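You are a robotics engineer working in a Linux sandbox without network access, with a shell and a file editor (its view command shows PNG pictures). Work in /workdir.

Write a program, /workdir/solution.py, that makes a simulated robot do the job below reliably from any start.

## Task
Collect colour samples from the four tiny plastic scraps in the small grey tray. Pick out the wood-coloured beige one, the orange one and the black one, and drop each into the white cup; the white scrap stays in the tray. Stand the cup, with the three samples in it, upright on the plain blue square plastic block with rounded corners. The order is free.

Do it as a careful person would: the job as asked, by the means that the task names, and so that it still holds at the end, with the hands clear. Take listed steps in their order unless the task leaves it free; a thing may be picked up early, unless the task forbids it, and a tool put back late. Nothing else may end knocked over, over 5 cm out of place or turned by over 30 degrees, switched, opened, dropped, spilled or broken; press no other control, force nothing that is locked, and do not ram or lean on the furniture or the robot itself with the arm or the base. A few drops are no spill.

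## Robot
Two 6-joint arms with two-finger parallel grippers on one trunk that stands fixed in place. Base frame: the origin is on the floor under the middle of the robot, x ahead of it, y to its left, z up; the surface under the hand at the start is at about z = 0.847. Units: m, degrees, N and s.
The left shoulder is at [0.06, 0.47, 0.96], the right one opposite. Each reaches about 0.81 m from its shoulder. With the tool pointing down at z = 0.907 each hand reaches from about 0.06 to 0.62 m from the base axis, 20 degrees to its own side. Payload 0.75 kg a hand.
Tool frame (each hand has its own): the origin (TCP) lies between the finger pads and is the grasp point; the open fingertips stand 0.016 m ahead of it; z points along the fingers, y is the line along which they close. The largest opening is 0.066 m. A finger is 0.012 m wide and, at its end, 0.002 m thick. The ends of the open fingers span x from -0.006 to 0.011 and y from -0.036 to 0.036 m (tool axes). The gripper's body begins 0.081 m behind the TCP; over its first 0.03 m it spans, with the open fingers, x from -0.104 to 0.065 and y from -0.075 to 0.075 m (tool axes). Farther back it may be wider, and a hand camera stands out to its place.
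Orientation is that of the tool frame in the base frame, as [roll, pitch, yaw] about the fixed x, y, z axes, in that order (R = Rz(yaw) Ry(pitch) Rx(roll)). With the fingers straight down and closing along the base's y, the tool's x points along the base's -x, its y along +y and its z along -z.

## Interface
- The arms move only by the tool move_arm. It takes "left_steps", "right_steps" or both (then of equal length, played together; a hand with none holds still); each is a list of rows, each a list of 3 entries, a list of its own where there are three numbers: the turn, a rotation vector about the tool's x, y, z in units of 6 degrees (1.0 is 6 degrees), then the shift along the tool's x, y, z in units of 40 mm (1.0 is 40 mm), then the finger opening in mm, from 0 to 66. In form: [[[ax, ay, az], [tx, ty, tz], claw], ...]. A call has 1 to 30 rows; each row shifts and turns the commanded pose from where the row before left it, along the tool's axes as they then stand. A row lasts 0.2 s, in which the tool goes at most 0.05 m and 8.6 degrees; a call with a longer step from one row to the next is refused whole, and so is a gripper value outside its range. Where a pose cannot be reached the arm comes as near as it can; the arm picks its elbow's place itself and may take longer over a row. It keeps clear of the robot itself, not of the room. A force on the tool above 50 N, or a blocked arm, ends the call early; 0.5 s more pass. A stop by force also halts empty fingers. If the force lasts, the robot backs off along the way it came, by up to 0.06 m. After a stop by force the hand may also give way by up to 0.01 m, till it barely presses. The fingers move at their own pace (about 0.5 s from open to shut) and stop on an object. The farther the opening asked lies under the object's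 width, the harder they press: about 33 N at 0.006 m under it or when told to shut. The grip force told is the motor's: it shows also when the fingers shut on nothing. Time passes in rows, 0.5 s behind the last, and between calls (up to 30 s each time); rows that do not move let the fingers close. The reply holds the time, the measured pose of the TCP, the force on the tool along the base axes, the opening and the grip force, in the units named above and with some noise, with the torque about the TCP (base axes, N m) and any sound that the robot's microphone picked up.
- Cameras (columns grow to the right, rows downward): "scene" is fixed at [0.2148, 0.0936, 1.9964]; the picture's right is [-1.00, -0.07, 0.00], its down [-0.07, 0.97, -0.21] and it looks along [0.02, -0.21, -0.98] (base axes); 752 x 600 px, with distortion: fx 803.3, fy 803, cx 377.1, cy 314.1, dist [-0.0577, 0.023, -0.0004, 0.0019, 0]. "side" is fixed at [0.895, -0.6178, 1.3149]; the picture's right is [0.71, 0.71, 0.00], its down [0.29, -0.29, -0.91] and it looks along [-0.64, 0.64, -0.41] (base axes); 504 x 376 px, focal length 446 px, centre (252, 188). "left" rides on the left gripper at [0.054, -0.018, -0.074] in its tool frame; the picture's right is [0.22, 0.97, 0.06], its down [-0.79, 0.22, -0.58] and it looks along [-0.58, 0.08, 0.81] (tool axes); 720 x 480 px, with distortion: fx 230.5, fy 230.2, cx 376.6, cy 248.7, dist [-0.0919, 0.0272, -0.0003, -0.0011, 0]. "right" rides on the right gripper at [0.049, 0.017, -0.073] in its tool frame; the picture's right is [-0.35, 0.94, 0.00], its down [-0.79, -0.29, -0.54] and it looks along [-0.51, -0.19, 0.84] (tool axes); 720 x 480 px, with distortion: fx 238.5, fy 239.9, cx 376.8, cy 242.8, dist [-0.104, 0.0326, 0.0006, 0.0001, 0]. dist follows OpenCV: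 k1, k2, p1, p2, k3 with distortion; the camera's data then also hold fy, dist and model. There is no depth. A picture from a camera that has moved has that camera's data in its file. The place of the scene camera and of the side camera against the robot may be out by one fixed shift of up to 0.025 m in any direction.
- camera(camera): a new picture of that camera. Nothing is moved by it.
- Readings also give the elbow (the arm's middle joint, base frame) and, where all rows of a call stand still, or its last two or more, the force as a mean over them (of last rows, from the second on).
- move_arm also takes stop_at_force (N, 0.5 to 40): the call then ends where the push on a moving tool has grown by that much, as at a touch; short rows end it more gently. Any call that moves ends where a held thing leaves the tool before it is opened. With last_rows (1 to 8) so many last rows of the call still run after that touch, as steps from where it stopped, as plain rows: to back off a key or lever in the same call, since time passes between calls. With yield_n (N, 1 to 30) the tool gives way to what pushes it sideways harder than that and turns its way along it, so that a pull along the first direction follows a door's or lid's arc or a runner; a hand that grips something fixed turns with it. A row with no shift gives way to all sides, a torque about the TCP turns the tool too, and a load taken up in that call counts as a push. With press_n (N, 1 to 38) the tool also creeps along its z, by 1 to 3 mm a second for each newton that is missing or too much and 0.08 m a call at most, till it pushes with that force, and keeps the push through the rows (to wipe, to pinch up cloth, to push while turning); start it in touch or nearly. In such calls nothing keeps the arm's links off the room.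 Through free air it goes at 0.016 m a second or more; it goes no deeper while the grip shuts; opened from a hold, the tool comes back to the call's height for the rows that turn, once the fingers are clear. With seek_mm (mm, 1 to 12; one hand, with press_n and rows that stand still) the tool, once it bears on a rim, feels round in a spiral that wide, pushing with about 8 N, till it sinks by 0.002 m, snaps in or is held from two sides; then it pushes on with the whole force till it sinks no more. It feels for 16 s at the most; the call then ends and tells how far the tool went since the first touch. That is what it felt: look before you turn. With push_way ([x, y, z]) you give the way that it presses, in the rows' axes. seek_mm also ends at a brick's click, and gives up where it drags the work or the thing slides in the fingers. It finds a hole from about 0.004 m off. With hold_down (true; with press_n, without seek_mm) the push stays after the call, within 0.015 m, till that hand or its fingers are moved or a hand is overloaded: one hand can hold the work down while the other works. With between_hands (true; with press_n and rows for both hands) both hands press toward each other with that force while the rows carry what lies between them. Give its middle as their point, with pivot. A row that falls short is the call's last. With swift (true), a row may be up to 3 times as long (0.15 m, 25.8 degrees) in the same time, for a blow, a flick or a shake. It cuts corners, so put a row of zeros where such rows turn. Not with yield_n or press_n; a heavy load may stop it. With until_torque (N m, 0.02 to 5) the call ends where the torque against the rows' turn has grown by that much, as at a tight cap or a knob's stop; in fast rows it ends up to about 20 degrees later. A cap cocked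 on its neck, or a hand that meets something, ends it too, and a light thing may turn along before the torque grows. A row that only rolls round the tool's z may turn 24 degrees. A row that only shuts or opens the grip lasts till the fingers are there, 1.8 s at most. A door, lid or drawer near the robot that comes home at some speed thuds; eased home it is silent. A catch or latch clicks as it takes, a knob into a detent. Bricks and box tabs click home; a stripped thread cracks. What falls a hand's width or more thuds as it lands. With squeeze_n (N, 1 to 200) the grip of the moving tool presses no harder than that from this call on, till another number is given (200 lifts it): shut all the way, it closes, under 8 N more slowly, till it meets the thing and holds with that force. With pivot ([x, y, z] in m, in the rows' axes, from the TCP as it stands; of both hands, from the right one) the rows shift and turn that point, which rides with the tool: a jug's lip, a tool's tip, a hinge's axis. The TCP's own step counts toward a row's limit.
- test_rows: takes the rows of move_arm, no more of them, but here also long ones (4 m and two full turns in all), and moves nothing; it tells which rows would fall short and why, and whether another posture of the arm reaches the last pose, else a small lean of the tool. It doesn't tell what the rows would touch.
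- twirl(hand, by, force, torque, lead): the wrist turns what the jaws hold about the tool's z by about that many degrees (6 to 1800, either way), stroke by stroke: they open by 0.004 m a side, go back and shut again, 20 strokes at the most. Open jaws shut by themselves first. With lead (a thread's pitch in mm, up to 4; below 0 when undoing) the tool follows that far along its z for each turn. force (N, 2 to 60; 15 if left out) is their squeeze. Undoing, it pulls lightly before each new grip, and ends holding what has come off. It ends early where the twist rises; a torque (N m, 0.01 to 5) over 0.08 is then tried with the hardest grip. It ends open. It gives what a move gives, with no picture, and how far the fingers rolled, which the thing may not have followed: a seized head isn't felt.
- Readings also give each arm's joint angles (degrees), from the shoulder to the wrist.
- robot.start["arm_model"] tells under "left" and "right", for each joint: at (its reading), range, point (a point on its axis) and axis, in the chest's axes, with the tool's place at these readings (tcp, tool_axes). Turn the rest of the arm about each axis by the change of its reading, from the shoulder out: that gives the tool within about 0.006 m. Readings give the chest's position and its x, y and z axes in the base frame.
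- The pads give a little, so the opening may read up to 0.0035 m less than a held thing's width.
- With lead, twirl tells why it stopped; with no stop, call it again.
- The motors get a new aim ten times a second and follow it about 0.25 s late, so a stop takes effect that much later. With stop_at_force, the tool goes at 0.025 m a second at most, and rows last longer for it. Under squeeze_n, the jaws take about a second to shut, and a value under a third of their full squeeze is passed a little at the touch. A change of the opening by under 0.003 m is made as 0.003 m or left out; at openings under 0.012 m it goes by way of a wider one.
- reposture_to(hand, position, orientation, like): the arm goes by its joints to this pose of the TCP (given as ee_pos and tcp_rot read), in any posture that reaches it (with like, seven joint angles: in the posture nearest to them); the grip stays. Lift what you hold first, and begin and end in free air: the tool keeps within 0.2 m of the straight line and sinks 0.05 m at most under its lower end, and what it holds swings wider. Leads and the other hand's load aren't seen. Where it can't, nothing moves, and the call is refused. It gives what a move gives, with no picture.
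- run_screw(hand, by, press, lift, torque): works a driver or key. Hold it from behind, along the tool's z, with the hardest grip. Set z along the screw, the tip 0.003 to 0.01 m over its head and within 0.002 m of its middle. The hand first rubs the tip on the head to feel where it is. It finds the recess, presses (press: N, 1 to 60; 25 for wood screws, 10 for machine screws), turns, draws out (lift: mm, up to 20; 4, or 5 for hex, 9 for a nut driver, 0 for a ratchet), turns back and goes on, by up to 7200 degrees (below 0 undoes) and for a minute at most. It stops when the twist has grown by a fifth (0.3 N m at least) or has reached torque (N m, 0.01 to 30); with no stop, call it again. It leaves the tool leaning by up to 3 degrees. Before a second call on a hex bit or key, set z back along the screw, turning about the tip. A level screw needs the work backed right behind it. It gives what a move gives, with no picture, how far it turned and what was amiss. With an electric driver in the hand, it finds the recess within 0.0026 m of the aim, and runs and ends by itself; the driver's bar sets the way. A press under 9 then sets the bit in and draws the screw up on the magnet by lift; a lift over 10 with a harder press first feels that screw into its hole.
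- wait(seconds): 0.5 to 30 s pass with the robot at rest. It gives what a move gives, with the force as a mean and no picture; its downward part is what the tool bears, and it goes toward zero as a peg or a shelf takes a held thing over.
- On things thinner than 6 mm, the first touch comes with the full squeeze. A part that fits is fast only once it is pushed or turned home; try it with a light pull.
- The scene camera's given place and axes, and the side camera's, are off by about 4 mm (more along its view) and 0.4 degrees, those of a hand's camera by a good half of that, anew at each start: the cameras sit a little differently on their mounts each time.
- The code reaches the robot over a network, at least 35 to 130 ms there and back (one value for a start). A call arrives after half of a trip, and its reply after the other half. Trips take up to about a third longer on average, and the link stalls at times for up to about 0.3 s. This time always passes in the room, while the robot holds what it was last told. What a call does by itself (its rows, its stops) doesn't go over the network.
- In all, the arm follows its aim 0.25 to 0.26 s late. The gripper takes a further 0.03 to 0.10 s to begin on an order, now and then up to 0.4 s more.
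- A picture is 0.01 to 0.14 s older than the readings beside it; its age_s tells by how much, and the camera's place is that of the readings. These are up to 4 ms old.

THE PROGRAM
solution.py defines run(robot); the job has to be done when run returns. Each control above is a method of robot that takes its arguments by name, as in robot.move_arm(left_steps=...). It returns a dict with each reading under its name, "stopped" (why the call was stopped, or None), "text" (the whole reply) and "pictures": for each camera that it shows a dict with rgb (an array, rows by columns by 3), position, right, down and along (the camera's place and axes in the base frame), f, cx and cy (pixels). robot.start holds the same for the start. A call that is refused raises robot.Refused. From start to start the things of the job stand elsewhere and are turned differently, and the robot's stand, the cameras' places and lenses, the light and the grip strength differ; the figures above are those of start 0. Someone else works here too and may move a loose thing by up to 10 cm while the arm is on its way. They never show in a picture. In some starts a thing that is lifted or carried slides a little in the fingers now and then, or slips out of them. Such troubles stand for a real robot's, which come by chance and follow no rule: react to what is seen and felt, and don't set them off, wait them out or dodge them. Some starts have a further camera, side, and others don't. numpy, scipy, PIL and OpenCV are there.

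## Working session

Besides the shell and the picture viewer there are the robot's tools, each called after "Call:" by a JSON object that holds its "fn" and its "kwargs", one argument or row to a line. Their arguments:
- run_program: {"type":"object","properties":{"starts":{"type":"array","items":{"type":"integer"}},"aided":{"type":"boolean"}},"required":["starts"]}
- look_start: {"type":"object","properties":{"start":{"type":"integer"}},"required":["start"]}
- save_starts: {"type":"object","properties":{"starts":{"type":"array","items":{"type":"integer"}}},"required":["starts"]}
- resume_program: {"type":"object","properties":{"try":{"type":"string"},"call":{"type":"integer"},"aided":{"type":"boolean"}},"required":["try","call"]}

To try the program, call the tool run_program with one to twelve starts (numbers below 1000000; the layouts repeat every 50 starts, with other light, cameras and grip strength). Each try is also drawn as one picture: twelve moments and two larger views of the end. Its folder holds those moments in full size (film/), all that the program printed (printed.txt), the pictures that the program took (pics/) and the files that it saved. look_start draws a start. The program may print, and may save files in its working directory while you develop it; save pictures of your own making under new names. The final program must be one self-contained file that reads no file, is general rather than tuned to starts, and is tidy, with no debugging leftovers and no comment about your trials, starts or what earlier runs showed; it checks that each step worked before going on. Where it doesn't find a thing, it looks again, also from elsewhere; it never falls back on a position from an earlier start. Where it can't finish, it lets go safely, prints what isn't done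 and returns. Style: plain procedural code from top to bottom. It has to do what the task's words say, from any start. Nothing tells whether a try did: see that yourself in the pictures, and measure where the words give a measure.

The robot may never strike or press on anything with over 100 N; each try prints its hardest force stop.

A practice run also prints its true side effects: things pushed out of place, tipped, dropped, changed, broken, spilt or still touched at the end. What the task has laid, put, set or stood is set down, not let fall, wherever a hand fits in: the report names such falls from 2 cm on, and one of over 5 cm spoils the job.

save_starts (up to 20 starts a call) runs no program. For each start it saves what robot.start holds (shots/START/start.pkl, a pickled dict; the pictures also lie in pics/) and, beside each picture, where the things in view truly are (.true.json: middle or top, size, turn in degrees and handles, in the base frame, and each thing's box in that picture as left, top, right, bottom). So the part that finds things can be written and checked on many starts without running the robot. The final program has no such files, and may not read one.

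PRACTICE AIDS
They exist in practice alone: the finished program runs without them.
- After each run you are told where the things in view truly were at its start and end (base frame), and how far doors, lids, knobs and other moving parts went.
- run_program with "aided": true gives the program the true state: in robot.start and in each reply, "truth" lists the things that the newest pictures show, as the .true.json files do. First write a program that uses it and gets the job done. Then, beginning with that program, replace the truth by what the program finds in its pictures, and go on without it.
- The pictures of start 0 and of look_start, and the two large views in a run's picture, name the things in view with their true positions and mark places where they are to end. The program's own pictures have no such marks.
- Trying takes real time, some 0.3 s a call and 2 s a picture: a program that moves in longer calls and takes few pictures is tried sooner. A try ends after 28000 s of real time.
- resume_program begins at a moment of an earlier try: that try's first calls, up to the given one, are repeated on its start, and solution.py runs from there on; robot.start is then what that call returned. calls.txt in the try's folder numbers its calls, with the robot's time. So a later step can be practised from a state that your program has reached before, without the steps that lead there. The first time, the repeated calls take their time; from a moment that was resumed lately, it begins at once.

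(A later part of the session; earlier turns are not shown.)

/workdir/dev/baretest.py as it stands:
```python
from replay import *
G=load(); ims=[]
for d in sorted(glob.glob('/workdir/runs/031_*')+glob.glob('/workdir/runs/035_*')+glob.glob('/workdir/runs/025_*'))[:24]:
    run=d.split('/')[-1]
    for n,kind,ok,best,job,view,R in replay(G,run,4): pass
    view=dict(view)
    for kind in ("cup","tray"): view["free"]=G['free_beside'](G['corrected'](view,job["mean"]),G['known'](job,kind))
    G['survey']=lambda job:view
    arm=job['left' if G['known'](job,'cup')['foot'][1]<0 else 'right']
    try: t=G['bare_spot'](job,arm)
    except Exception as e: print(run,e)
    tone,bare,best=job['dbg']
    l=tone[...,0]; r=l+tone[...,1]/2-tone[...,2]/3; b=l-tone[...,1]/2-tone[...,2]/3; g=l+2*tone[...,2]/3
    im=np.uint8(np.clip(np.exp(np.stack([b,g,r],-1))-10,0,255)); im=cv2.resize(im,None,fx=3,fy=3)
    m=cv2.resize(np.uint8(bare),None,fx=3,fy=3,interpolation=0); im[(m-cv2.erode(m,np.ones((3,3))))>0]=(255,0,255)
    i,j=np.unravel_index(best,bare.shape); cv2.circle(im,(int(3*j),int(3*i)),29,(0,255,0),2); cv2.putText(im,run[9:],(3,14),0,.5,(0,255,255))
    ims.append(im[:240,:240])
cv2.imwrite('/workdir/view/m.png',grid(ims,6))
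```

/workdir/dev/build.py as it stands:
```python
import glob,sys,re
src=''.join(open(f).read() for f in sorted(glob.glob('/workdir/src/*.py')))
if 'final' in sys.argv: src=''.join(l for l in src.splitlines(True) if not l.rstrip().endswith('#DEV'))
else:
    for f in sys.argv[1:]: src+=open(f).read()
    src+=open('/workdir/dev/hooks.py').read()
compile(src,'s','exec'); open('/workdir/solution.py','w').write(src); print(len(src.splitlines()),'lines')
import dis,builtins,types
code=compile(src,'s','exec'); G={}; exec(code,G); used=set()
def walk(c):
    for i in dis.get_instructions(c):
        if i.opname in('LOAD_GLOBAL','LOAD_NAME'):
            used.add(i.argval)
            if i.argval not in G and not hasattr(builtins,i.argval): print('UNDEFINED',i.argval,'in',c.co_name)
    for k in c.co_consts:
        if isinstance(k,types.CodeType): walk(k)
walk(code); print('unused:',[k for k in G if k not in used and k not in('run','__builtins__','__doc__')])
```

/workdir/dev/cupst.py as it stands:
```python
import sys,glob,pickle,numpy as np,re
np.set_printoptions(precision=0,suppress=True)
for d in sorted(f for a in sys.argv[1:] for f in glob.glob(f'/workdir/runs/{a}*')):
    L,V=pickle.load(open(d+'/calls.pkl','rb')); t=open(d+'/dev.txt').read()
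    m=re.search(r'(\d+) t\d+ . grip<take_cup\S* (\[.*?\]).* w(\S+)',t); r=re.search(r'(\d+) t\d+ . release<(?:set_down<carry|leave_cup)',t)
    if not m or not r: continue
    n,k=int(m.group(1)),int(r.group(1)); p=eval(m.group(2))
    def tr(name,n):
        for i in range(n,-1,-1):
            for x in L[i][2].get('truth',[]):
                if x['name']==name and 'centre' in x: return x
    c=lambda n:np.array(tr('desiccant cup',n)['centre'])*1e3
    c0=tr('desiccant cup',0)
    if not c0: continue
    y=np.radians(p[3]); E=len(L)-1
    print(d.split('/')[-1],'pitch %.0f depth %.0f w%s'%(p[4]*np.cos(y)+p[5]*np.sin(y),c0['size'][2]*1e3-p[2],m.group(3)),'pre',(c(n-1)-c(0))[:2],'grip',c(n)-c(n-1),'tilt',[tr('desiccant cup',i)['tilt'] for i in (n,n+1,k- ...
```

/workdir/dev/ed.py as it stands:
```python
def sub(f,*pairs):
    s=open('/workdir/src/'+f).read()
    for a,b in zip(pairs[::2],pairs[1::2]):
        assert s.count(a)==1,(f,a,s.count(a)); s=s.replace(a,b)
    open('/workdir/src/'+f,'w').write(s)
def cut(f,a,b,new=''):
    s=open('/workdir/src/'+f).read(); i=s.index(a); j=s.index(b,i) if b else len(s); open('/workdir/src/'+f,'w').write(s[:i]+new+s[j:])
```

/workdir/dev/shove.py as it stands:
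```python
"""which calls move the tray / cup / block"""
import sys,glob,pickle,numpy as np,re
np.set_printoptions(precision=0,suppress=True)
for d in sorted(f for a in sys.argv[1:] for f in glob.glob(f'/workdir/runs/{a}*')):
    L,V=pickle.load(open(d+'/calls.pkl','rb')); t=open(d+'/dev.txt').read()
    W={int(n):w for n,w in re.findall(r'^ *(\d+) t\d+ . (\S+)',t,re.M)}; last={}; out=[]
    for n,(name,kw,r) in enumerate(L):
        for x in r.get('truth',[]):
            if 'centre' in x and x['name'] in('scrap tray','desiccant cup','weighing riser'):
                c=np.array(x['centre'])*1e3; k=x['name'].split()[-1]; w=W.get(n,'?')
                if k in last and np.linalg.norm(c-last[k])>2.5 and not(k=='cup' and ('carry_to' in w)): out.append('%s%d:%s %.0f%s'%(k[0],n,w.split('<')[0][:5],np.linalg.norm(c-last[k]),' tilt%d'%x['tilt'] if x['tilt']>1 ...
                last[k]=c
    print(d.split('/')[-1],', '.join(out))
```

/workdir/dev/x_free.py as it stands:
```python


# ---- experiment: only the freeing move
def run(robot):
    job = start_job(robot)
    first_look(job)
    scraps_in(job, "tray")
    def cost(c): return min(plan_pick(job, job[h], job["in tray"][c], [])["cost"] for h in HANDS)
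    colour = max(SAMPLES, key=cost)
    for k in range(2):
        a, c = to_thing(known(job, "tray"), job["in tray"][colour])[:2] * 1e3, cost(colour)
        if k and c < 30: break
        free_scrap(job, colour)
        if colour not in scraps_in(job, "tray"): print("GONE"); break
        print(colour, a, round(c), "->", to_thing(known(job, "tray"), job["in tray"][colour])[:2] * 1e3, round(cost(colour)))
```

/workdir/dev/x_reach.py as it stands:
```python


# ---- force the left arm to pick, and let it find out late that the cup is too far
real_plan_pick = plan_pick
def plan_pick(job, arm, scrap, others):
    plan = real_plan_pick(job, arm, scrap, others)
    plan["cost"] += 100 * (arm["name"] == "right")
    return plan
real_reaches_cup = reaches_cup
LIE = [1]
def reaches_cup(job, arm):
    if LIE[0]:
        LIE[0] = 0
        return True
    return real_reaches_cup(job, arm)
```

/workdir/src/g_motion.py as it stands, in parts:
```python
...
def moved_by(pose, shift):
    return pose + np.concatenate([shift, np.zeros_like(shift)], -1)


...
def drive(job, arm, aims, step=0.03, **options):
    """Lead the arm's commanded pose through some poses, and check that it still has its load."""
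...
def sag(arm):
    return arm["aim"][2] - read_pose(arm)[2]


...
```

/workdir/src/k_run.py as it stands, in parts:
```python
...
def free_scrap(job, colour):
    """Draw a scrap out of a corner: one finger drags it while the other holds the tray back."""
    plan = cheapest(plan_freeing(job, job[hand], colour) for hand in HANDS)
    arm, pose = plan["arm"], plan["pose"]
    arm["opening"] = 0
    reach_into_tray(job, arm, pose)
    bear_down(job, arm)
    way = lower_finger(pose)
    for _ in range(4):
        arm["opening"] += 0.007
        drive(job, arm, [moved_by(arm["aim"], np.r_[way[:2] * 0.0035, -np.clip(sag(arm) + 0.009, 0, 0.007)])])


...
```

Call:
{"fn": "run_program", "kwargs": {
  "starts": [18,118,168,268],
  "aided": true
}}

```text
start 18: the program ran to its end; ended at 34 s after 26 calls; force stops 0; side effects: none; picture: runs/039_start18/film.png
truly, at the start (base frame, m): purge scrap middle [0.365, -0.018, 0.86], turned -162.0 degrees; desiccant cup middle [0.421, -0.266, 0.886], turned -37.0 degrees; purge scrap middle [0.361, 0.05, 0.86], turned -149.0 degrees; purge scrap middle [0.393, -0.016, 0.86], turned -57.0 degrees; weighing riser top [0.291, -0.476, 0.88], turned -162.0 degrees; weighing riser middle [0.291, -0.476, 0.865], turned -158.0 degrees; printed clip middle [0.497, -0.52, 0.858], turned 69.0 degrees; filament spool middle [0.531, 0.777, 0.993], turned -38.0 degrees; sanding block middle [0.607, -0.444, 0.865], turned -22.0 degrees; purge scrap middle [0.375, -0.063, 0.86], turned -104.0 degrees; nail brush middle [0.618, -0.23, 0.867], turned -157.0 degrees; printed gear middle [0.599, 0.201, 0.858], turned -53.0 degrees; sponge middle [0.568, -0.134, 0.866]; scrap tray middle [0.377, -0.016, 0.873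], turned -104.0 degrees
truly, at the end (base frame, m): purge scrap middle [0.371, -0.018, 0.86], turned -154.0 degrees; desiccant cup middle [0.421, -0.266, 0.886], turned -37.0 degrees; purge scrap middle [0.358, 0.025, 0.86], turned -148.0 degrees; purge scrap middle [0.399, -0.013, 0.86], turned -49.0 degrees; weighing riser top [0.291, -0.476, 0.88], turned -162.0 degrees; scrap tray middle [0.385, -0.013, 0.873], turned -96.0 degrees; purge scrap middle [0.387, -0.062, 0.86], turned -96.0 degrees; sponge middle [0.568, -0.134, 0.866]; printed bracket middle [0.622, -0.017, 0.87], turned -48.0 degrees; printed gear middle [0.609, 0.065, 0.858], turned -99.0 degrees; nail brush middle [0.618, -0.23, 0.867], turned -157.0 degrees; printed gear middle [0.599, 0.201, 0.858], turned -53.0 degrees; printed bracket middle [0.765, -0.145, 0.87], turned -31.0 degrees; printed clip middle [0.764, -0.233, 0.858], turned 50.0 degrees
orange [60.6 32.1] 57 -> [35.3 31.1] 6

start 118: the program ran to its end; ended at 34 s after 26 calls; force stops 0; side effects: none; picture: runs/039_start118/film.png
truly, at the start (base frame, m): purge scrap middle [0.365, -0.018, 0.86], turned -162.0 degrees; desiccant cup middle [0.421, -0.266, 0.886], turned -37.0 degrees; purge scrap middle [0.361, 0.05, 0.86], turned -149.0 degrees; purge scrap middle [0.393, -0.016, 0.86], turned -57.0 degrees; weighing riser top [0.291, -0.476, 0.88], turned -162.0 degrees; weighing riser middle [0.291, -0.476, 0.865], turned -158.0 degrees; filament spool middle [0.531, 0.777, 0.993], turned -38.0 degrees; printed clip middle [0.497, -0.52, 0.858], turned 69.0 degrees; purge scrap middle [0.375, -0.063, 0.86], turned -104.0 degrees; sanding block middle [0.607, -0.444, 0.865], turned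 -22.0 degrees; nail brush middle [0.618, -0.23, 0.867], turned -157.0 degrees; sponge middle [0.568, -0.134, 0.866]; scrap tray middle [0.377, -0.016, 0.873], turned -104.0 degrees; printer nine screen middle [0.676, 0.198, 1.307], turned to -0.0 degrees (shut -12.0, open 25.0)
truly, at the end (base frame, m): purge scrap middle [0.37, -0.019, 0.86], turned -153.0 degrees; desiccant cup middle [0.421, -0.266, 0.886], turned -37.0 degrees; purge scrap middle [0.357, 0.025, 0.86], turned -146.0 degrees; purge scrap middle [0.398, -0.014, 0.86], turned -47.0 degrees; weighing riser top [0.291, -0.476, 0.88], turned -162.0 degrees; scrap tray middle [0.386, -0.011, 0.873], turned -94.0 degrees; purge scrap middle [0.384, -0.063, 0.86], turned -95.0 degrees; sponge middle [0.568, -0.134, 0.866]; printed bracket middle [0.622, -0.017, 0.87], turned -48.0 degrees; printed gear middle [0.609, 0.065, 0.858], turned -99.0 degrees; nail brush middle [0.618, -0.23, 0.867], turned -157.0 degrees; printed gear middle [0.599, 0.201, 0.858], turned -53.0 degrees; printed bracket middle [0.765, -0.145, 0.87], turned -31.0 degrees; printer nine start key middle [0.707, -0.031, 1.307], slid to -0.0 (shut 0.0, open 0.002); printer nine heat key middle [0.709, -0.008, 1.307], slid to -0.0 (shut 0.0, open 0.002); printer nine bed key middle [0.71, 0.013, 1.307], slid to -0.0 (shut 0.0, open 0.002)
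truly, parts that move: printer nine screen turns from -12 (shut) to 25 (open) degrees: -0 at the start, -0 to -0 on the way, -0 at the end; printer nine start key slides from 0 (shut) to 2 (open) mm: -0 at the start, -0 to -0 on the way, -0 at the end; printer nine heat key slides from 0 (shut) to 2 (open) mm: -0 at the start, -0 to -0 on the way, -0 at the end; printer nine bed key slides from 0 (shut) to 2 (open) mm: -0 at the start, -0 to -0 on the way, -0 at the end; printer nine lamp key slides from 0 (shut) to 2 (open) mm: -0 at the start, -0 to -0 on the way, -0 at the end
orange [59.6 32. ] 57 -> [34.6 30.7] 5

start 168: the program ran to its end; ended at 37 s after 28 calls; force stops 0; side effects: none; picture: runs/039_start168/film.png
truly, at the start (base frame, m): purge scrap middle [0.365, -0.018, 0.86], turned -162.0 degrees; desiccant cup middle [0.421, -0.266, 0.886], turned -37.0 degrees; purge scrap middle [0.361, 0.05, 0.86], turned -149.0 degrees; purge scrap middle [0.393, -0.016, 0.86], turned -57.0 degrees; weighing riser top [0.291, -0.476, 0.88], turned -162.0 degrees; weighing riser middle [0.291, -0.476, 0.865], turned -158.0 degrees; printed clip middle [0.497, -0.52, 0.858], turned 69.0 degrees; sanding block middle [0.607, -0.444, 0.865], turned -22.0 degrees; filament spool middle [0.531, 0.777, 0.993], turned -38.0 degrees; job card middle [0.532, -0.688, 0.86], turned -88.0 degrees; pad of job cards middle [0.535, -0.685, 0.855], turned -90.0 degrees; nail brush middle [0.618, -0.23, 0.867], turned -157.0 degrees; rubber stamp middle [0.643, -0.661, 0.889], turned -117.0 degrees; printed gear middle [0.599, 0.201, 0.858], turned -53.0 degrees; marker pen middle [0.708, -0.517, 0.859], turned -83.0 degrees
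truly, at the end (base frame, m): purge scrap middle [0.369, -0.019, 0.86], turned -162.0 degrees; desiccant cup middle [0.421, -0.266, 0.886], turned -37.0 degrees; purge scrap middle [0.358, 0.025, 0.86], turned -148.0 degrees; purge scrap middle [0.396, -0.016, 0.86], turned -52.0 degrees; weighing riser top [0.291, -0.476, 0.88], turned -162.0 degrees; scrap tray middle [0.385, -0.014, 0.873], turned -98.0 degrees; purge scrap middle [0.381, -0.064, 0.86], turned -100.0 degrees; sponge middle [0.568, -0.134, 0.866]; printed bracket middle [0.622, -0.017, 0.87], turned -48.0 degrees; printed gear middle [0.609, 0.065, 0.858], turned -99.0 degrees; nail brush middle [0.618, -0.23, 0.867], turned -157.0 degrees; printed gear middle [0.599, 0.201, 0.858], turned -53.0 degrees; printed bracket middle [0.765, -0.145, 0.87], turned -31.0 degrees; printed clip middle [0.764, -0.233, 0.858], turned 50.0 degrees
orange [59.9 31.9] 53 -> [35.  32.1] 5

start 268: the program ran to its end; ended at 33 s after 27 calls; force stops 0; side effects: none; picture: runs/039_start268/film.png
truly, at the start (base frame, m): purge scrap middle [0.365, -0.018, 0.86], turned -162.0 degrees; desiccant cup middle [0.421, -0.266, 0.886], turned -37.0 degrees; purge scrap middle [0.361, 0.05, 0.86], turned -149.0 degrees; purge scrap middle [0.393, -0.016, 0.86], turned -57.0 degrees; weighing riser top [0.291, -0.476, 0.88], turned -162.0 degrees; weighing riser middle [0.291, -0.476, 0.865], turned -158.0 degrees; purge scrap middle [0.375, -0.063, 0.86], turned -104.0 degrees; scrap tray middle [0.377, -0.016, 0.873], turned -104.0 degrees; printed clip middle [0.497, -0.52, 0.858], turned 69.0 degrees; filament spool middle [0.531, 0.777, 0.993], turned -38.0 degrees; sponge middle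 [0.568, -0.134, 0.866]; nail brush middle [0.618, -0.23, 0.867], turned -157.0 degrees; sanding block middle [0.607, -0.444, 0.865], turned -22.0 degrees
truly, at the end (base frame, m): purge scrap middle [0.369, -0.014, 0.86], turned -160.0 degrees; desiccant cup middle [0.421, -0.266, 0.886], turned -37.0 degrees; purge scrap middle [0.359, 0.025, 0.86], turned -148.0 degrees; purge scrap middle [0.396, -0.011, 0.86], turned -54.0 degrees; weighing riser top [0.291, -0.476, 0.88], turned -162.0 degrees; scrap tray middle [0.383, -0.009, 0.873], turned -102.0 degrees; purge scrap middle [0.38, -0.059, 0.86], turned -102.0 degrees; sponge middle [0.568, -0.134, 0.866]; printed bracket middle [0.622, -0.017, 0.87], turned -48.0 degrees; printed gear middle [0.609, 0.065, 0.858], turned -99.0 degrees; printed gear middle [0.599, 0.201, 0.858], turned -53.0 degrees; nail brush middle [0.618, -0.23, 0.867], turned -157.0 degrees; printed bracket middle [0.765, -0.145, 0.87], turned -31.0 degrees
orange [59.9 32. ] 54 -> [28.3 30.7] 3
```

```bash
cd /workdir && python3 dev/free.py 039
```

```text
== 039_start118
  free left [-9.9  5.  14.6  6.3 -0.4] 4.1
  free right [-0.6  2.8 23.3  5.9 -0.2] 3.1
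 18 r ease tip [7. 0.] z17 w 0.0 sag -2 Fz -1 | scrap [0. 0.] z10 tilt 0 | tray [0. 0.]
 19 r bear tip [9. 2.] z14 w 0.0 sag  2 Fz  4 | scrap [0. 0.] z10 tilt 0 | tray [0. 0.]
 20 r bear tip [10.  4.] z13 w 0.0 sag  6 Fz  8 | scrap [0. 1.] z10 tilt 0 | tray [0. 1.]
 21 r free tip [10.  4.] z14 w 5.2 sag 10 Fz 12 | scrap [ 0. -2.] z9 tilt 1 | tray [9. 7.]
 22 r free tip [10.  4.] z16 w13.2 sag 12 Fz 12 | scrap [ 0. -6.] z9 tilt 0 | tray [10.  8.]
 23 r free tip [9. 1.] z17 w20.4 sag 14 Fz 13 | scrap [ -1. -12.] z9 tilt 1 | tray [10.  9.]
 24 r free tip [ 9. -2.] z19 w27.2 sag 15 Fz 14 | scrap [ -1. -18.] z9 tilt 1 | tray [11. 11.]
== 039_start168
  free left [-7.5  7.2 16.9  6.5 -0.1] 4.3
  free right [-4.9  4.4 21.2  6.  -0.3] 3.0
 20 r ease tip [4. 2.] z16 w 0.0 sag -1 Fz  1 | scrap [0. 0.] z10 tilt 0 | tray [0. 0.]
 21 r bear tip [5. 2.] z13 w 0.0 sag  3 Fz  7 | scrap [0. 0.] z10 tilt 0 | tray [0. 0.]
 22 r bear tip [6. 4.] z13 w 0.0 sag  7 Fz 10 | scrap [1. 1.] z10 tilt 0 | tray [1. 1.]
 23 r free tip [7. 4.] z14 w 5.3 sag 10 Fz 13 | scrap [ 1. -1.] z9 tilt 0 | tray [7. 5.]
 24 r free tip [6. 2.] z16 w13.3 sag 12 Fz 12 | scrap [ 0. -6.] z9 tilt 0 | tray [9. 7.]
 25 r free tip [6. 0.] z17 w20.1 sag 13 Fz 14 | scrap [  0. -11.] z9 tilt 0 | tray [9. 7.]
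 26 r free tip [ 6. -2.] z19 w26.7 sag 15 Fz 16 | scrap [ -1. -17.] z9 tilt 0 | tray [10.  8.]
== /039_start18
  free left [-9.6  5.3 16.6  6.2 -0.6] 3.9
  free right [ 0.1  4.6 23.9  5.8 -0.6] 3.5
 18 r ease tip [6. 0.] z17 w 0.0 sag -2 Fz  2 | scrap [0. 0.] z10 tilt 0 | tray [0. 0.]
 19 r bear tip [8. 2.] z15 w 0.0 sag  2 Fz  4 | scrap [0. 1.] z10 tilt 0 | tray [0. 0.]
 20 r bear tip [9. 4.] z15 w 0.0 sag  7 Fz  9 | scrap [1. 3.] z10 tilt 0 | tray [1. 2.]
 21 r free tip [8. 6.] z16 w 5.2 sag 10 Fz 12 | scrap [1. 1.] z9 tilt 1 | tray [6. 8.]
 22 r free tip [8. 5.] z17 w11.7 sag 12 Fz 13 | scrap [ 1. -2.] z9 tilt 1 | tray [7. 8.]
 23 r free tip [8. 2.] z19 w18.2 sag 13 Fz 14 | scrap [ 1. -8.] z9 tilt 1 | tray [9. 9.]
 24 r free tip [ 8. -1.] z20 w25.7 sag 15 Fz 15 | scrap [  1. -14.] z9 tilt 1 | tray [10. 10.]
== 039_start268
  free left [-7.8  6.9 15.6  6.6 -0.6] 4.2
  free right [-3.4  4.1 22.1  6.1 -0.3] 3.1
 20 r ease tip [6. 0.] z16 w 0.0 sag  1 Fz  3 | scrap [0. 0.] z10 tilt 0 | tray [0. 0.]
 21 r bear tip [7. 2.] z15 w 0.0 sag  7 Fz  7 | scrap [1. 2.] z10 tilt 0 | tray [1. 1.]
 22 r free tip [8. 4.] z15 w 5.3 sag 10 Fz 10 | scrap [2. 0.] z9 tilt 0 | tray [4. 4.]
 23 r free tip [8. 0.] z17 w13.3 sag 12 Fz 13 | scrap [ 1. -6.] z9 tilt 0 | tray [5. 6.]
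 24 r free tip [ 8. -0.] z19 w20.1 sag 13 Fz 12 | scrap [  1. -11.] z9 tilt 0 | tray [5. 6.]
 25 r free tip [ 7. -4.] z20 w27.4 sag 15 Fz 12 | scrap [  1. -17.] z9 tilt 0 | tray [6. 7.]
```

```bash
cd /workdir/dev && python3 - <<'E'
from ed import *
sub('k_run.py','''    for _ in range(4):
        arm["opening"] += 0.007
        drive(job, arm, [moved_by(arm["aim"], np.r_[way[:2] * 0.0035, -np.clip(sag(arm) + 0.009, 0, 0.007)])])
''','''    for opening, shift in ((0.013, 0.008), (0.018, 0.0035), (0.023, 0.0035)):
        arm["opening"] = opening
        drive(job, arm, [moved_by(arm["aim"], np.r_[way[:2] * shift, -np.clip(sag(arm) + 0.009, 0, 0.007)])])
''')
E
cd /workdir; python3 dev/build.py dev/x_free.py
```

```text
1487 lines
unused: ['time']
```

Call:
{"fn": "run_program", "kwargs": {
  "starts": [118,318,368,346],
  "aided": true
}}

```text
start 118: the program ran to its end; ended at 32 s after 25 calls; force stops 0; side effects: none; picture: runs/040_start118/film.png
truly, at the start (base frame, m): purge scrap middle [0.365, -0.018, 0.86], turned -162.0 degrees; desiccant cup middle [0.421, -0.266, 0.886], turned -37.0 degrees; purge scrap middle [0.361, 0.05, 0.86], turned -149.0 degrees; purge scrap middle [0.393, -0.016, 0.86], turned -57.0 degrees; weighing riser top [0.291, -0.476, 0.88], turned -162.0 degrees; weighing riser middle [0.291, -0.476, 0.865], turned -158.0 degrees; filament spool middle [0.531, 0.777, 0.993], turned -38.0 degrees; printed clip middle [0.497, -0.52, 0.858], turned 69.0 degrees; purge scrap middle [0.375, -0.063, 0.86], turned -104.0 degrees; sanding block middle [0.607, -0.444, 0.865], turned -22.0 degrees; nail brush middle [0.618, -0.23, 0.867], turned -157.0 degrees; sponge middle [0.568, -0.134, 0.866]; scrap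 tray middle [0.377, -0.016, 0.873], turned -104.0 degrees; printer nine screen middle [0.676, 0.198, 1.307], turned to -0.0 degrees (shut -12.0, open 25.0)
truly, at the end (base frame, m): purge scrap middle [0.367, -0.023, 0.86], turned -158.0 degrees; desiccant cup middle [0.421, -0.266, 0.886], turned -37.0 degrees; purge scrap middle [0.356, 0.028, 0.86], turned -148.0 degrees; purge scrap middle [0.395, -0.02, 0.86], turned -53.0 degrees; weighing riser top [0.291, -0.476, 0.88], turned -162.0 degrees; scrap tray middle [0.384, -0.017, 0.873], turned -98.0 degrees; purge scrap middle [0.378, -0.068, 0.86], turned -102.0 degrees; sponge middle [0.568, -0.134, 0.866]; printed bracket middle [0.622, -0.017, 0.87], turned -48.0 degrees; printed gear middle [0.609, 0.065, 0.858], turned -99.0 degrees; nail brush middle [0.618, -0.23, 0.867], turned -157.0 degrees; printed gear middle [0.599, 0.201, 0.858], turned -53.0 degrees; printed bracket middle [0.765, -0.145, 0.87], turned -31.0 degrees; printer nine start key middle [0.707, -0.031, 1.307], slid to -0.0 (shut 0.0, open 0.002); printer nine heat key middle [0.709, -0.008, 1.307], slid to -0.0 (shut 0.0, open 0.002); printer nine bed key middle [0.71, 0.013, 1.307], slid to -0.0 (shut 0.0, open 0.002)
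truly, parts that move: printer nine screen turns from -12 (shut) to 25 (open) degrees: -0 at the start, -0 to -0 on the way, -0 at the end; printer nine heat key slides from 0 (shut) to 2 (open) mm: -0 at the start, -0 to -0 on the way, -0 at the end; printer nine start key slides from 0 (shut) to 2 (open) mm: -0 at the start, -0 to -0 on the way, -0 at the end; printer nine bed key slides from 0 (shut) to 2 (open) mm: -0 at the start, -0 to -0 on the way, -0 at the end; printer nine lamp key slides from 0 (shut) to 2 (open) mm: -0 at the start, -0 to -0 on the way, -0 at the end
orange [60.5 31.7] 54 -> [40.6 33.6] 8

start 318: the program ran to its end; ended at 32 s after 25 calls; force stops 0; side effects: none; picture: runs/040_start318/film.png
truly, at the start (base frame, m): purge scrap middle [0.365, -0.018, 0.86], turned -162.0 degrees; desiccant cup middle [0.421, -0.266, 0.886], turned -37.0 degrees; purge scrap middle [0.361, 0.05, 0.86], turned -149.0 degrees; purge scrap middle [0.393, -0.016, 0.86], turned -57.0 degrees; weighing riser top [0.291, -0.476, 0.88], turned -162.0 degrees; weighing riser middle [0.291, -0.476, 0.865], turned -158.0 degrees; purge scrap middle [0.375, -0.063, 0.86], turned -104.0 degrees; filament spool middle [0.531, 0.777, 0.993], turned -38.0 degrees; scrap tray middle [0.377, -0.016, 0.873], turned -104.0 degrees; sponge middle [0.568, -0.134, 0.866]; nail brush middle [0.618, -0.23, 0.867], turned -157.0 degrees; printed clip middle [0.497, -0.52, 0.858], turned 69.0 degrees; sanding block middle [0.607, -0.444, 0.865], turned -22.0 degrees; printed gear middle [0.599, 0.201, 0.858], turned -53.0 degrees
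truly, at the end (base frame, m): purge scrap middle [0.367, -0.018, 0.86], turned -159.0 degrees; desiccant cup middle [0.421, -0.266, 0.886], turned -37.0 degrees; purge scrap middle [0.355, 0.027, 0.86], turned -148.0 degrees; purge scrap middle [0.395, -0.015, 0.86], turned -55.0 degrees; weighing riser top [0.291, -0.476, 0.88], turned -162.0 degrees; scrap tray middle [0.383, -0.012, 0.873], turned -100.0 degrees; purge scrap middle [0.378, -0.062, 0.86], turned -103.0 degrees; sponge middle [0.568, -0.134, 0.866]; printed bracket middle [0.622, -0.017, 0.87], turned -48.0 degrees; printed gear middle [0.609, 0.065, 0.858], turned -99.0 degrees; nail brush middle [0.618, -0.23, 0.867], turned -157.0 degrees; printed gear middle [0.599, 0.201, 0.858], turned -53.0 degrees; printed bracket middle [0.765, -0.145, 0.87], turned -31.0 degrees; printed clip middle [0.764, -0.233, 0.858], turned 50.0 degrees
orange [60.1 32.4] 59 -> [34.8 33.6] 6

start 368: the program ran to its end; ended at 31 s after 24 calls; force stops 0; side effects: none; picture: runs/040_start368/film.png
truly, at the start (base frame, m): purge scrap middle [0.365, -0.018, 0.86], turned -162.0 degrees; desiccant cup middle [0.421, -0.266, 0.886], turned -37.0 degrees; purge scrap middle [0.361, 0.05, 0.86], turned -149.0 degrees; purge scrap middle [0.393, -0.016, 0.86], turned -57.0 degrees; weighing riser top [0.291, -0.476, 0.88], turned -162.0 degrees; weighing riser middle [0.291, -0.476, 0.865], turned -158.0 degrees; printed clip middle [0.497, -0.52, 0.858], turned 69.0 degrees; sanding block middle [0.607, -0.444, 0.865], turned -22.0 degrees; filament spool middle [0.531, 0.777, 0.993], turned -38.0 degrees; nail brush middle [0.618, -0.23, 0.867], turned -157.0 degrees
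truly, at the end (base frame, m): purge scrap middle [0.368, -0.013, 0.86], turned -162.0 degrees; desiccant cup middle [0.421, -0.266, 0.886], turned -37.0 degrees; purge scrap middle [0.359, 0.03, 0.86], turned -149.0 degrees; purge scrap middle [0.395, -0.011, 0.86], turned -56.0 degrees; weighing riser top [0.291, -0.476, 0.88], turned -162.0 degrees; scrap tray middle [0.38, -0.009, 0.873], turned -103.0 degrees; purge scrap middle [0.378, -0.058, 0.86], turned -104.0 degrees; sponge middle [0.568, -0.134, 0.866]; printed bracket middle [0.622, -0.017, 0.87], turned -48.0 degrees; printed gear middle [0.609, 0.065, 0.858], turned -99.0 degrees; nail brush middle [0.618, -0.23, 0.867], turned -157.0 degrees; printed gear middle [0.599, 0.201, 0.858], turned -53.0 degrees; printed bracket middle [0.765, -0.145, 0.87], turned -31.0 degrees; printed clip middle [0.764, -0.233, 0.858], turned 50.0 degrees
orange [59.9 32.1] 56 -> [33.5 29.6] 3

start 346: the program ran to its end; ended at 38 s after 25 calls; force stops 0; side effects: none; picture: runs/040_start346/film.png
truly, at the start (base frame, m): purge scrap middle [0.407, 0.104, 0.854], turned -153.0 degrees; desiccant cup middle [0.495, -0.188, 0.879], turned 169.0 degrees; purge scrap middle [0.448, 0.093, 0.854], turned -109.0 degrees; purge scrap middle [0.447, 0.047, 0.854], turned -93.0 degrees; weighing riser top [0.447, -0.296, 0.876], turned -139.0 degrees; scrap tray middle [0.44, 0.067, 0.867], turned -88.0 degrees; purge scrap middle [0.451, 0.02, 0.854], turned -88.0 degrees; weighing riser middle [0.447, -0.296, 0.86], turned -135.0 degrees; sponge middle [0.594, -0.221, 0.86]; printed gear middle [0.644, 0.093, 0.852], turned 39.0 degrees
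truly, at the end (base frame, m): purge scrap middle [0.429, 0.097, 0.854], turned -155.0 degrees; desiccant cup middle [0.495, -0.188, 0.879], turned 169.0 degrees; purge scrap middle [0.448, 0.093, 0.854], turned -109.0 degrees; purge scrap middle [0.447, 0.047, 0.854], turned -93.0 degrees; weighing riser top [0.447, -0.296, 0.876], turned -139.0 degrees; scrap tray middle [0.439, 0.067, 0.867], turned -87.0 degrees; purge scrap middle [0.451, 0.02, 0.854], turned -87.0 degrees; printed gear middle [0.644, 0.093, 0.852], turned 39.0 degrees; printed gear middle [0.676, -0.016, 0.852], turned -88.0 degrees; printed bracket middle [0.651, -0.107, 0.865], turned 1.0 degrees; sponge middle [0.594, -0.221, 0.86]; weighing riser middle [0.447, -0.296, 0.86], turned -135.0 degrees
beige [37.6 31.5] 6 -> [30.2  9. ] 0
```

```bash
cd /workdir && python3 dev/free.py 040 | grep -v "free left\|free right"
```

```text
== 040_start118
 18 r ease tip [8. 1.] z17 w 0.0 sag -1 Fz  0 | scrap [0. 0.] z10 tilt 0 | tray [0. 0.]
 19 r bear tip [9. 2.] z13 w 0.0 sag  2 Fz  5 | scrap [0. 1.] z10 tilt 0 | tray [0. 0.]
 20 r bear tip [11.  5.] z13 w 0.0 sag  7 Fz  8 | scrap [2. 3.] z10 tilt 0 | tray [1. 2.]
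 21 r free tip [9. 3.] z15 w12.0 sag 11 Fz 12 | scrap [-1. -5.] z9 tilt 0 | tray [9. 8.]
 22 r free tip [8. 0.] z16 w17.2 sag 12 Fz 12 | scrap [ -2. -10.] z9 tilt 0 | tray [8. 5.]
 23 r free tip [ 7. -2.] z17 w22.0 sag 14 Fz 12 | scrap [ -3. -14.] z9 tilt 0 | tray [9. 6.]
== 040_start318
 18 r ease tip [ 8. -3.] z17 w 0.0 sag -0 Fz  0 | scrap [0. 0.] z10 tilt 0 | tray [0. 0.]
 19 r bear tip [10.  0.] z14 w 0.0 sag  4 Fz  4 | scrap [0. 0.] z10 tilt 0 | tray [0. 0.]
 20 r bear tip [10.  2.] z14 w 0.0 sag  8 Fz  8 | scrap [1. 1.] z10 tilt 0 | tray [1. 1.]
 21 r free tip [8. 0.] z16 w12.2 sag 11 Fz 10 | scrap [-2. -6.] z9 tilt 0 | tray [7. 6.]
 22 r free tip [ 8. -2.] z17 w17.0 sag 12 Fz 13 | scrap [ -3. -10.] z9 tilt 1 | tray [7. 6.]
 23 r free tip [ 8. -5.] z18 w22.1 sag 13 Fz 12 | scrap [ -4. -16.] z9 tilt 1 | tray [7. 6.]
== 040_start346
 17 l ease tip [-0. -2.] z16 w 0.0 sag-12 Fz -1 | scrap [0. 0.] z10 tilt 0 | tray [0. 0.]
 18 l bear tip [-0. -2.] z13 w 0.0 sag -8 Fz  2 | scrap [0. 0.] z10 tilt 0 | tray [0. 0.]
 19 l bear tip [ 1. -2.] z12 w 0.0 sag -1 Fz  7 | scrap [ 0. -2.] z10 tilt 1 | tray [0. 0.]
 20 l bear tip [ 1. -4.] z12 w 0.0 sag  4 Fz 10 | scrap [ 0. -2.] z10 tilt 1 | tray [0. 0.]
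 21 l free tip [ 5. -8.] z15 w12.3 sag 11 Fz  6 | scrap [11. -6.] z10 tilt 1 | tray [-1.  0.]
 22 l free tip [ 8. -8.] z15 w17.5 sag 12 Fz  6 | scrap [16. -7.] z10 tilt 1 | tray [-1.  0.]
 23 l free tip [ 12. -10.] z16 w21.7 sag 12 Fz  7 | scrap [22. -8.] z10 tilt 2 | tray [-1.  0.]
== 040_start368
 17 r ease tip [ 6. -2.] z17 w 0.0 sag -4 Fz  1 | scrap [0. 0.] z10 tilt 0 | tray [0. 0.]
 18 r bear tip [ 8. -0.] z14 w 0.0 sag  0 Fz  4 | scrap [0. 1.] z10 tilt 0 | tray [0. 0.]
 19 r bear tip [10.  3.] z13 w 0.0 sag  7 Fz 11 | scrap [1. 3.] z10 tilt 0 | tray [1. 3.]
 20 r free tip [9. 3.] z16 w12.0 sag 12 Fz 13 | scrap [ 1. -3.] z10 tilt 1 | tray [2. 6.]
 21 r free tip [8. 1.] z17 w16.9 sag 13 Fz 13 | scrap [ 0. -6.] z10 tilt 1 | tray [3. 6.]
 22 r free tip [ 8. -1.] z18 w21.9 sag 14 Fz 13 | scrap [ -1. -11.] z10 tilt 1 | tray [3. 7.]
```

```bash
cd /workdir && sed -n 825,892p runs/038_start298/dev.txt | grep -v "ease miss" | grep "sees\|SETBACK\|hanging\|carry \|release\|grip" | cut -c1-190; python3 dev/cupst.py 038_start298; python3 dev/shove.py 038_start298 | tr ',' '\n' | tail -22 | tr '\n' ','; cd dev; sed -i "s/G\['bare_spot'\](job,arm)/G['bare_spot'](job)/; s/glob.glob('\/workdir\/runs\/025_\*'))\[:24\]/glob.glob('\/workdir\/runs\/038_*')+glob.glob('\/workdir\/runs\/025_*122'))[:18]/" baretest.py; python3 baretest.py
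```

```text
405   right sees cup 0/1 score 0.87 m0.91 v0.88 c1 [ 135.4 -180.1  855.3] 0 [38.9 38.9 75.5] err [  1.7 -10.8  19.9  -3.1  -1.2   1.5]
409 t520 r grip<take_cup<stand_cup [100, -177, 53, 85, 6, -1] lag [ 1.9 -0.3  2. ] F [0, -2, 2] w2.7 g8 
  carry right [84.3 -0.4  0.8 12.2] 0.0
   hanging [-0.9 -0.5  0.8 -0.  -0.4 -1.4] 0.99
411   right sees block 2/3 score 0.54 m0.76 v0.49 c0 [ 318.3 -474.1  855.3] -31 [58.  57.9 30.2] err [  1.7 -10.8  20.   -3.1  -1.1   1.5]
412   scene sees block 0/3 score 0.58 m0.64 v0.78 c0 [ 313.2 -457.2  855.3] -31 [58.  57.9 30.2] err [  2.6  10.9 -11.8   0.1  -0.2   0.8]
419 t534 r release<leave_cup<set_down [305, -424, 83, 12, 2, -6] lag [ 0.3 -0.3  3.2] F [-9, -2, -1] w3.0 g4 
420 t535 r release<leave_cup<set_down [305, -424, 82, 12, 1, -6] lag [-0.7 -0.6  2.7] F [-9, -3, -3] w26.0 g0 
424   right sees cup 1/3 score 0.39 m0.48 v0.70 c3 [ 321.3 -462.8  885.6] 0 [38.8 38.8 75.4] err [ 0.4 -8.9 16.7 -3.  -1.2  1.1]
431   right sees cup 1/3 score 0.40 m0.49 v0.70 c3 [ 321.3 -463.2  885.6] 0 [38.8 38.8 75.4] err [ 0.2 -8.6 16.8 -3.2 -1.2  1.2]
438   right sees cup 0/3 score 0.29 m0.38 v0.70 c3 [ 321.1 -462.8  885.6] 0 [38.8 38.8 75.4] err [ 0.2 -8.6 16.8 -2.5 -1.1  1.1]
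SETBACK the cup is not seen to stand free
441   scene sees block 0/1 score 0.95 m1.00 v0.84 c0 [ 313.2 -457.2  855.3] -31 [58.  57.9 30.2] err [  2.6  10.9 -11.8   0.1  -0.2   0.8]
441   scene sees cup 0/1 score 0.81 m0.81 v1.00 c0 [ 313.7 -456.5  885.5] 0 [38.9 38.9 75.5] err [  2.7  11.  -11.8   0.1  -0.2   0.9]
441   scene sees tray 0/1 score 0.91 m0.91 v1.00 c4 [374.1 -37.1 855.3] 90 [74.8 41.7 51.8] err [  2.7  10.9 -11.5   0.1  -0.2   0.9]
443   right sees cup 1/3 score 0.66 m0.67 v0.95 c24 [ 313.8 -457.1  885.4] 0 [38.9 38.9 75.5] err [-0.7 -5.1  2.4 -0.9  0.   0.3]
445   scene sees block 0/1 score 0.95 m1.00 v0.82 c0 [ 313.3 -457.6  855.1] -31 [58.1 58.  30.2] err [  2.9  10.9 -10.9   0.1  -0.2   0.9]
038_start298 pitch -1 depth 22 w2.7 pre [0. 0.] grip [0. 1. 1.] tilt [1, 2, 1] release [1. 1. 0.] leave [  21. -155.] off [1. 1.]
 c201:ease_ 7, c222:grip 3, c223:go_th 71, c225:ease_ 28, c226:ease_ 18, c227:ease_ 9, c228:ease_ 11, c229:ease_ 6, c248:go_th 193, c277:grip 3, c278:go_th 333 tilt3, c280:ease_ 49 tilt3, c281:ease_ 23 tilt3, c282:ease_ 13 tilt3, c283:ease_ 7 tilt2, c284:ease_ 9 tilt3, c285:ease_ 5 tilt3, c286:relea 23, t347:grip 5, t381:grip 5, c410:go_th 328 tilt4, c420:relea 5,Traceback (most recent call last):
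  File "/workdir/dev/baretest.py", line 18, in <module>
    cv2.imwrite('/workdir/view/m.png',grid(ims,6))
                                      ~~~~^^^^^^^
  File "/workdir/dev/montage.py", line 6, in grid
    return np.vstack([np.hstack(ims[i:i+n]) for i in range(0,len(ims),n)])
                      ~~~~~~~~~^^^^^^^^^^^^
    return _nx.concatenate(arrs, 1, dtype=dtype, casting=casting)
           ~~~~~~~~~~~~~~~^^^^^^^^^^^^^^^^^^^^^^^^^^^^^^^^^^^^^^^
ValueError: all the input array dimensions except for the concatenation axis must match exactly, but along dimension 0, the array at index 0 has size 183 and the array at index 1 has size 180
```

View /workdir/view/m.png

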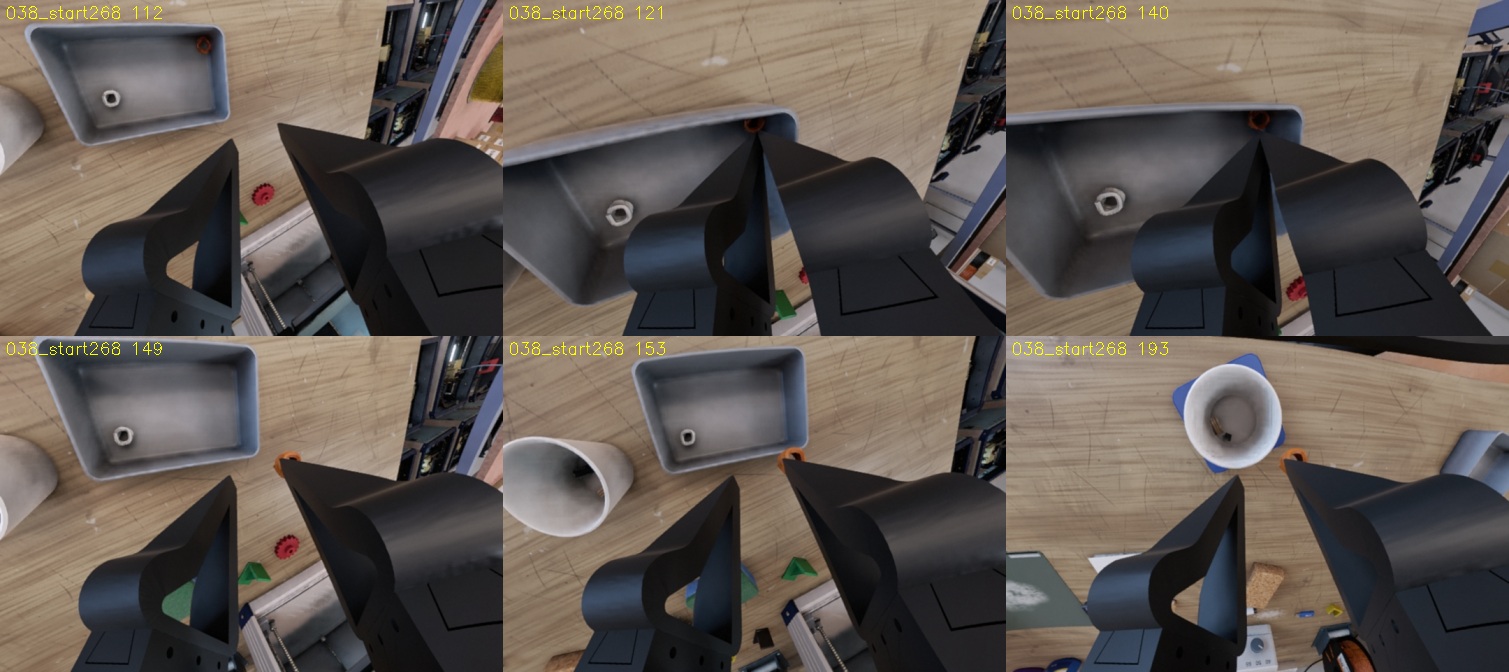

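```bash
cd /workdir/dev && sed -i 's/im\[:240,:240\]/im[:180,:180]/' baretest.py && python3 baretest.py; cd ..; python3 dev/build.py dev/x_reach.py
```

```text
1487 lines
unused: ['time']
```

View /workdir/view/m.png

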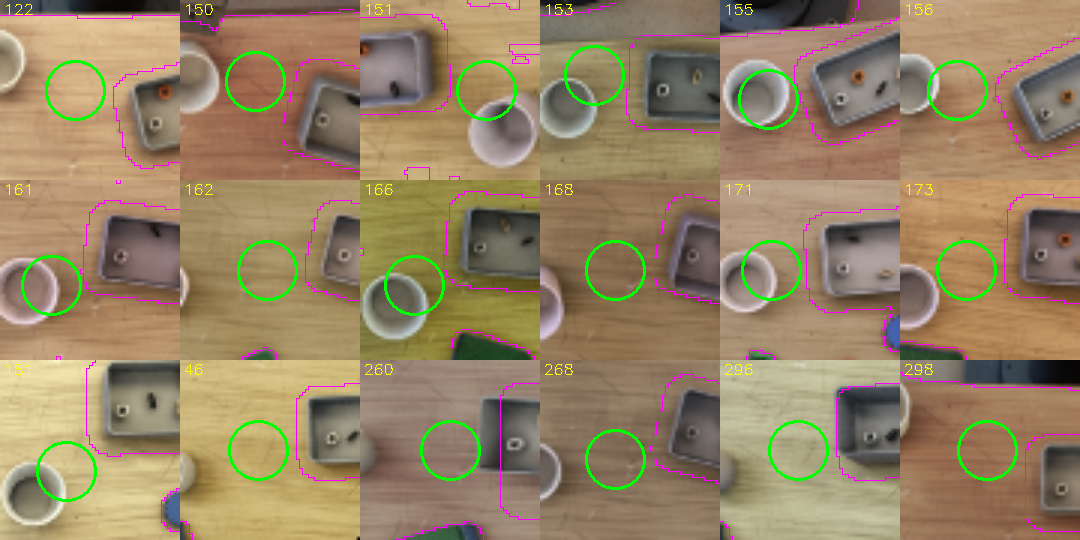

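Call:
{"fn": "run_program", "kwargs": {
  "starts": [268,298],
  "aided": true
}}

```text
start 268: the program ran to its end; ended at 253 s after 189 calls; force stops 0; side effects: none; picture: runs/041_start268/film.png
truly, at the start (base frame, m): purge scrap middle [0.365, -0.018, 0.86], turned -162.0 degrees; desiccant cup middle [0.421, -0.266, 0.886], turned -37.0 degrees; purge scrap middle [0.361, 0.05, 0.86], turned -149.0 degrees; purge scrap middle [0.393, -0.016, 0.86], turned -57.0 degrees; weighing riser top [0.291, -0.476, 0.88], turned -162.0 degrees; weighing riser middle [0.291, -0.476, 0.865], turned -158.0 degrees; purge scrap middle [0.375, -0.063, 0.86], turned -104.0 degrees; scrap tray middle [0.377, -0.016, 0.873], turned -104.0 degrees; printed clip middle [0.497, -0.52, 0.858], turned 69.0 degrees; filament spool middle [0.531, 0.777, 0.993], turned -38.0 degrees; sponge middle [0.568, -0.134, 0.866]; nail brush middle [0.618, -0.23, 0.867], turned -157.0 degrees; sanding block middle [0.607, -0.444, 0.865], turned -22.0 degrees
truly, at the end (base frame, m): purge scrap middle [0.283, -0.462, 0.892], turned 47.0 degrees; desiccant cup middle [0.294, -0.477, 0.917], turned -71.0 degrees; purge scrap middle [0.291, -0.477, 0.892], turned 41.0 degrees; weighing riser top [0.291, -0.476, 0.88], turned -162.0 degrees; weighing riser middle [0.291, -0.476, 0.865], turned -158.0 degrees; purge scrap middle [0.377, -0.054, 0.86], turned -104.0 degrees; scrap tray middle [0.379, -0.005, 0.873], turned -104.0 degrees
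truly, parts that move: dryer heat dial turns from -50 (shut) to 50 (open) degrees: -50 at the start, -50 to -50 on the way, -50 at the end
Done.

start 298: the program ran to its end; ended at 255 s after 183 calls; force stops 0; side effects: none; picture: runs/041_start298/film.png
truly, at the start (base frame, m): purge scrap middle [0.347, -0.034, 0.867], turned -170.0 degrees; desiccant cup middle [0.292, -0.311, 0.895], turned 159.0 degrees; purge scrap middle [0.372, 0.027, 0.867], turned 118.0 degrees; purge scrap middle [0.394, -0.02, 0.867], turned -32.0 degrees; weighing riser top [0.311, -0.454, 0.885], turned 144.0 degrees; weighing riser middle [0.311, -0.454, 0.871], turned 148.0 degrees; filament spool middle [0.528, 0.772, 1.0], turned -36.0 degrees
truly, at the end (base frame, m): purge scrap middle [0.312, -0.473, 0.896], turned -115.0 degrees; desiccant cup middle [0.313, -0.456, 0.923], turned 134.0 degrees; purge scrap middle [0.298, -0.444, 0.896], turned -119.0 degrees; purge scrap middle [0.312, -0.455, 0.896], turned 110.0 degrees; weighing riser top [0.311, -0.454, 0.885], turned 144.0 degrees; weighing riser middle [0.311, -0.454, 0.871], turned 148.0 degrees; purge scrap middle [0.384, -0.087, 0.867], turned -89.0 degrees; scrap tray middle [0.374, -0.041, 0.881], turned -89.0 degrees
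Setback: the cup does not show under the hand
Done.
```

```bash
cd /workdir && grep -n -B12 -A8 SETBACK runs/041_start298/dev.txt | cut -c1-190; cat runs/0[34]*/dev.txt | grep "t sees cup" | awk '{print $7}' | sort -n | head -30 | tr '\n' ' '
```

```text
60-   bare spot [ 329.  -171.4] [ 329.  -175.4  858.8] 0.052000000000000005
61-  carry left [-93.2  51.3  -0.3 -86.1] 297.0
62-  carry right [28.5 -0.2 -0.  41.5] 0.0
63- 31 t51 r go_through<travel<close_in [303, -345, 120, 29, -3, 5] lag [-0.7 -1.1  3.7] F [0, 1, 6] w20.2 g0 
64- 32   right sees cup 0/1 score 0.75 m0.78 v0.89 c4 [ 288.8 -311.9  859.1] -0 [38.8 38.8 75.7] err [-4.6 -6.1  0.8 -1.6  1.   1.2]
65- 33 t52 r ease_to<take_cup<bring_cup_nearer [306, -342, 104, 29, -3, 5] lag [-0.3  0.   4.5] F [2, 1, 7] w24.2 g0 
66-   ease miss [ 0.3  1.  16.1]
67- 34 t53 r ease_to<take_cup<bring_cup_nearer [306, -342, 93, 29, -3, 5] lag [-0.   0.6  4.2] F [2, 1, 7] w24.2 g0 
68-   ease miss [0.3 0.5 5.8]
69- 35 t54 r ease_to<take_cup<bring_cup_nearer [306, -342, 89, 29, -3, 5] lag [0.6 0.9 4.6] F [1, 1, 7] w24.2 g0 
70-   ease miss [0.6 0.3 1.3]
71- 36   right sees cup 1/3 score 0.03 m0.08 v0.84 c0 [ 288.8 -311.8  859.1] 0 [38.8 38.8 75.7] err [-4.6 -6.3  0.8 -1.6  1.   1.2]
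72:SETBACK the cup does not show under the hand
73- 38 t58 r go_through<park<park_arms [81, -221, 208, 85, 1, 0] lag [ 1.2 -0.9 -2.5] F [0, -10, -10] w24.2 g0 
74- 39   scene sees block 0/1 score 1.00 m1.00 v1.00 c0 [ 308.7 -455.5  859.1] -32 [57.7 57.7 31.3] err [ 4.   7.7 -9.8  0.1 -0.1  0.1]
75- 39   scene sees cup 2/3 score 0.75 m0.81 v1.00 c1 [ 358.9 -327.7  859.1] -0 [38.9 38.9 75.7] err [ 4.   8.  -9.9  0.1 -0.1  0.1]
76- 39   scene sees tray 0/1 score 0.98 m0.98 v1.00 c0 [371.1 -30.  859.1] 90 [75.2 42.  46.3] err [ 4.   7.9 -9.9  0.1 -0.1  0.1]
77-  look left [-196.5   -7.4   14.1   48.1   25.2   33. ] 7.6
78-  look right [173.8  -7.   -5.7  28.4 -22.1  24. ] 6.6
79- 40 t62 r go_through<travel<close_in [342, -5, 136, 175, 8, 4] lag [-2.2  0.5 -3.8] F [-14, -22, -9] w24.2 g0 
80- 41   right sees tray 0/1 score 0.98 m1.00 v0.92 c5 [370.6 -29.8 858.7] 90 [75.3 42.  46.5] err [ 1.1 -9.4 -1.3 -2.3  0.2  0.7]
0.03 0.29 0.39 0.40 0.40 0.52 0.53 0.55 0.56 0.56 0.58 0.59 0.59 0.59 0.60 0.60 0.60 0.61 0.61 0.62 0.62 0.62 0.62 0.62 0.62 0.62 0.63 0.63 0.64 0.64 
```

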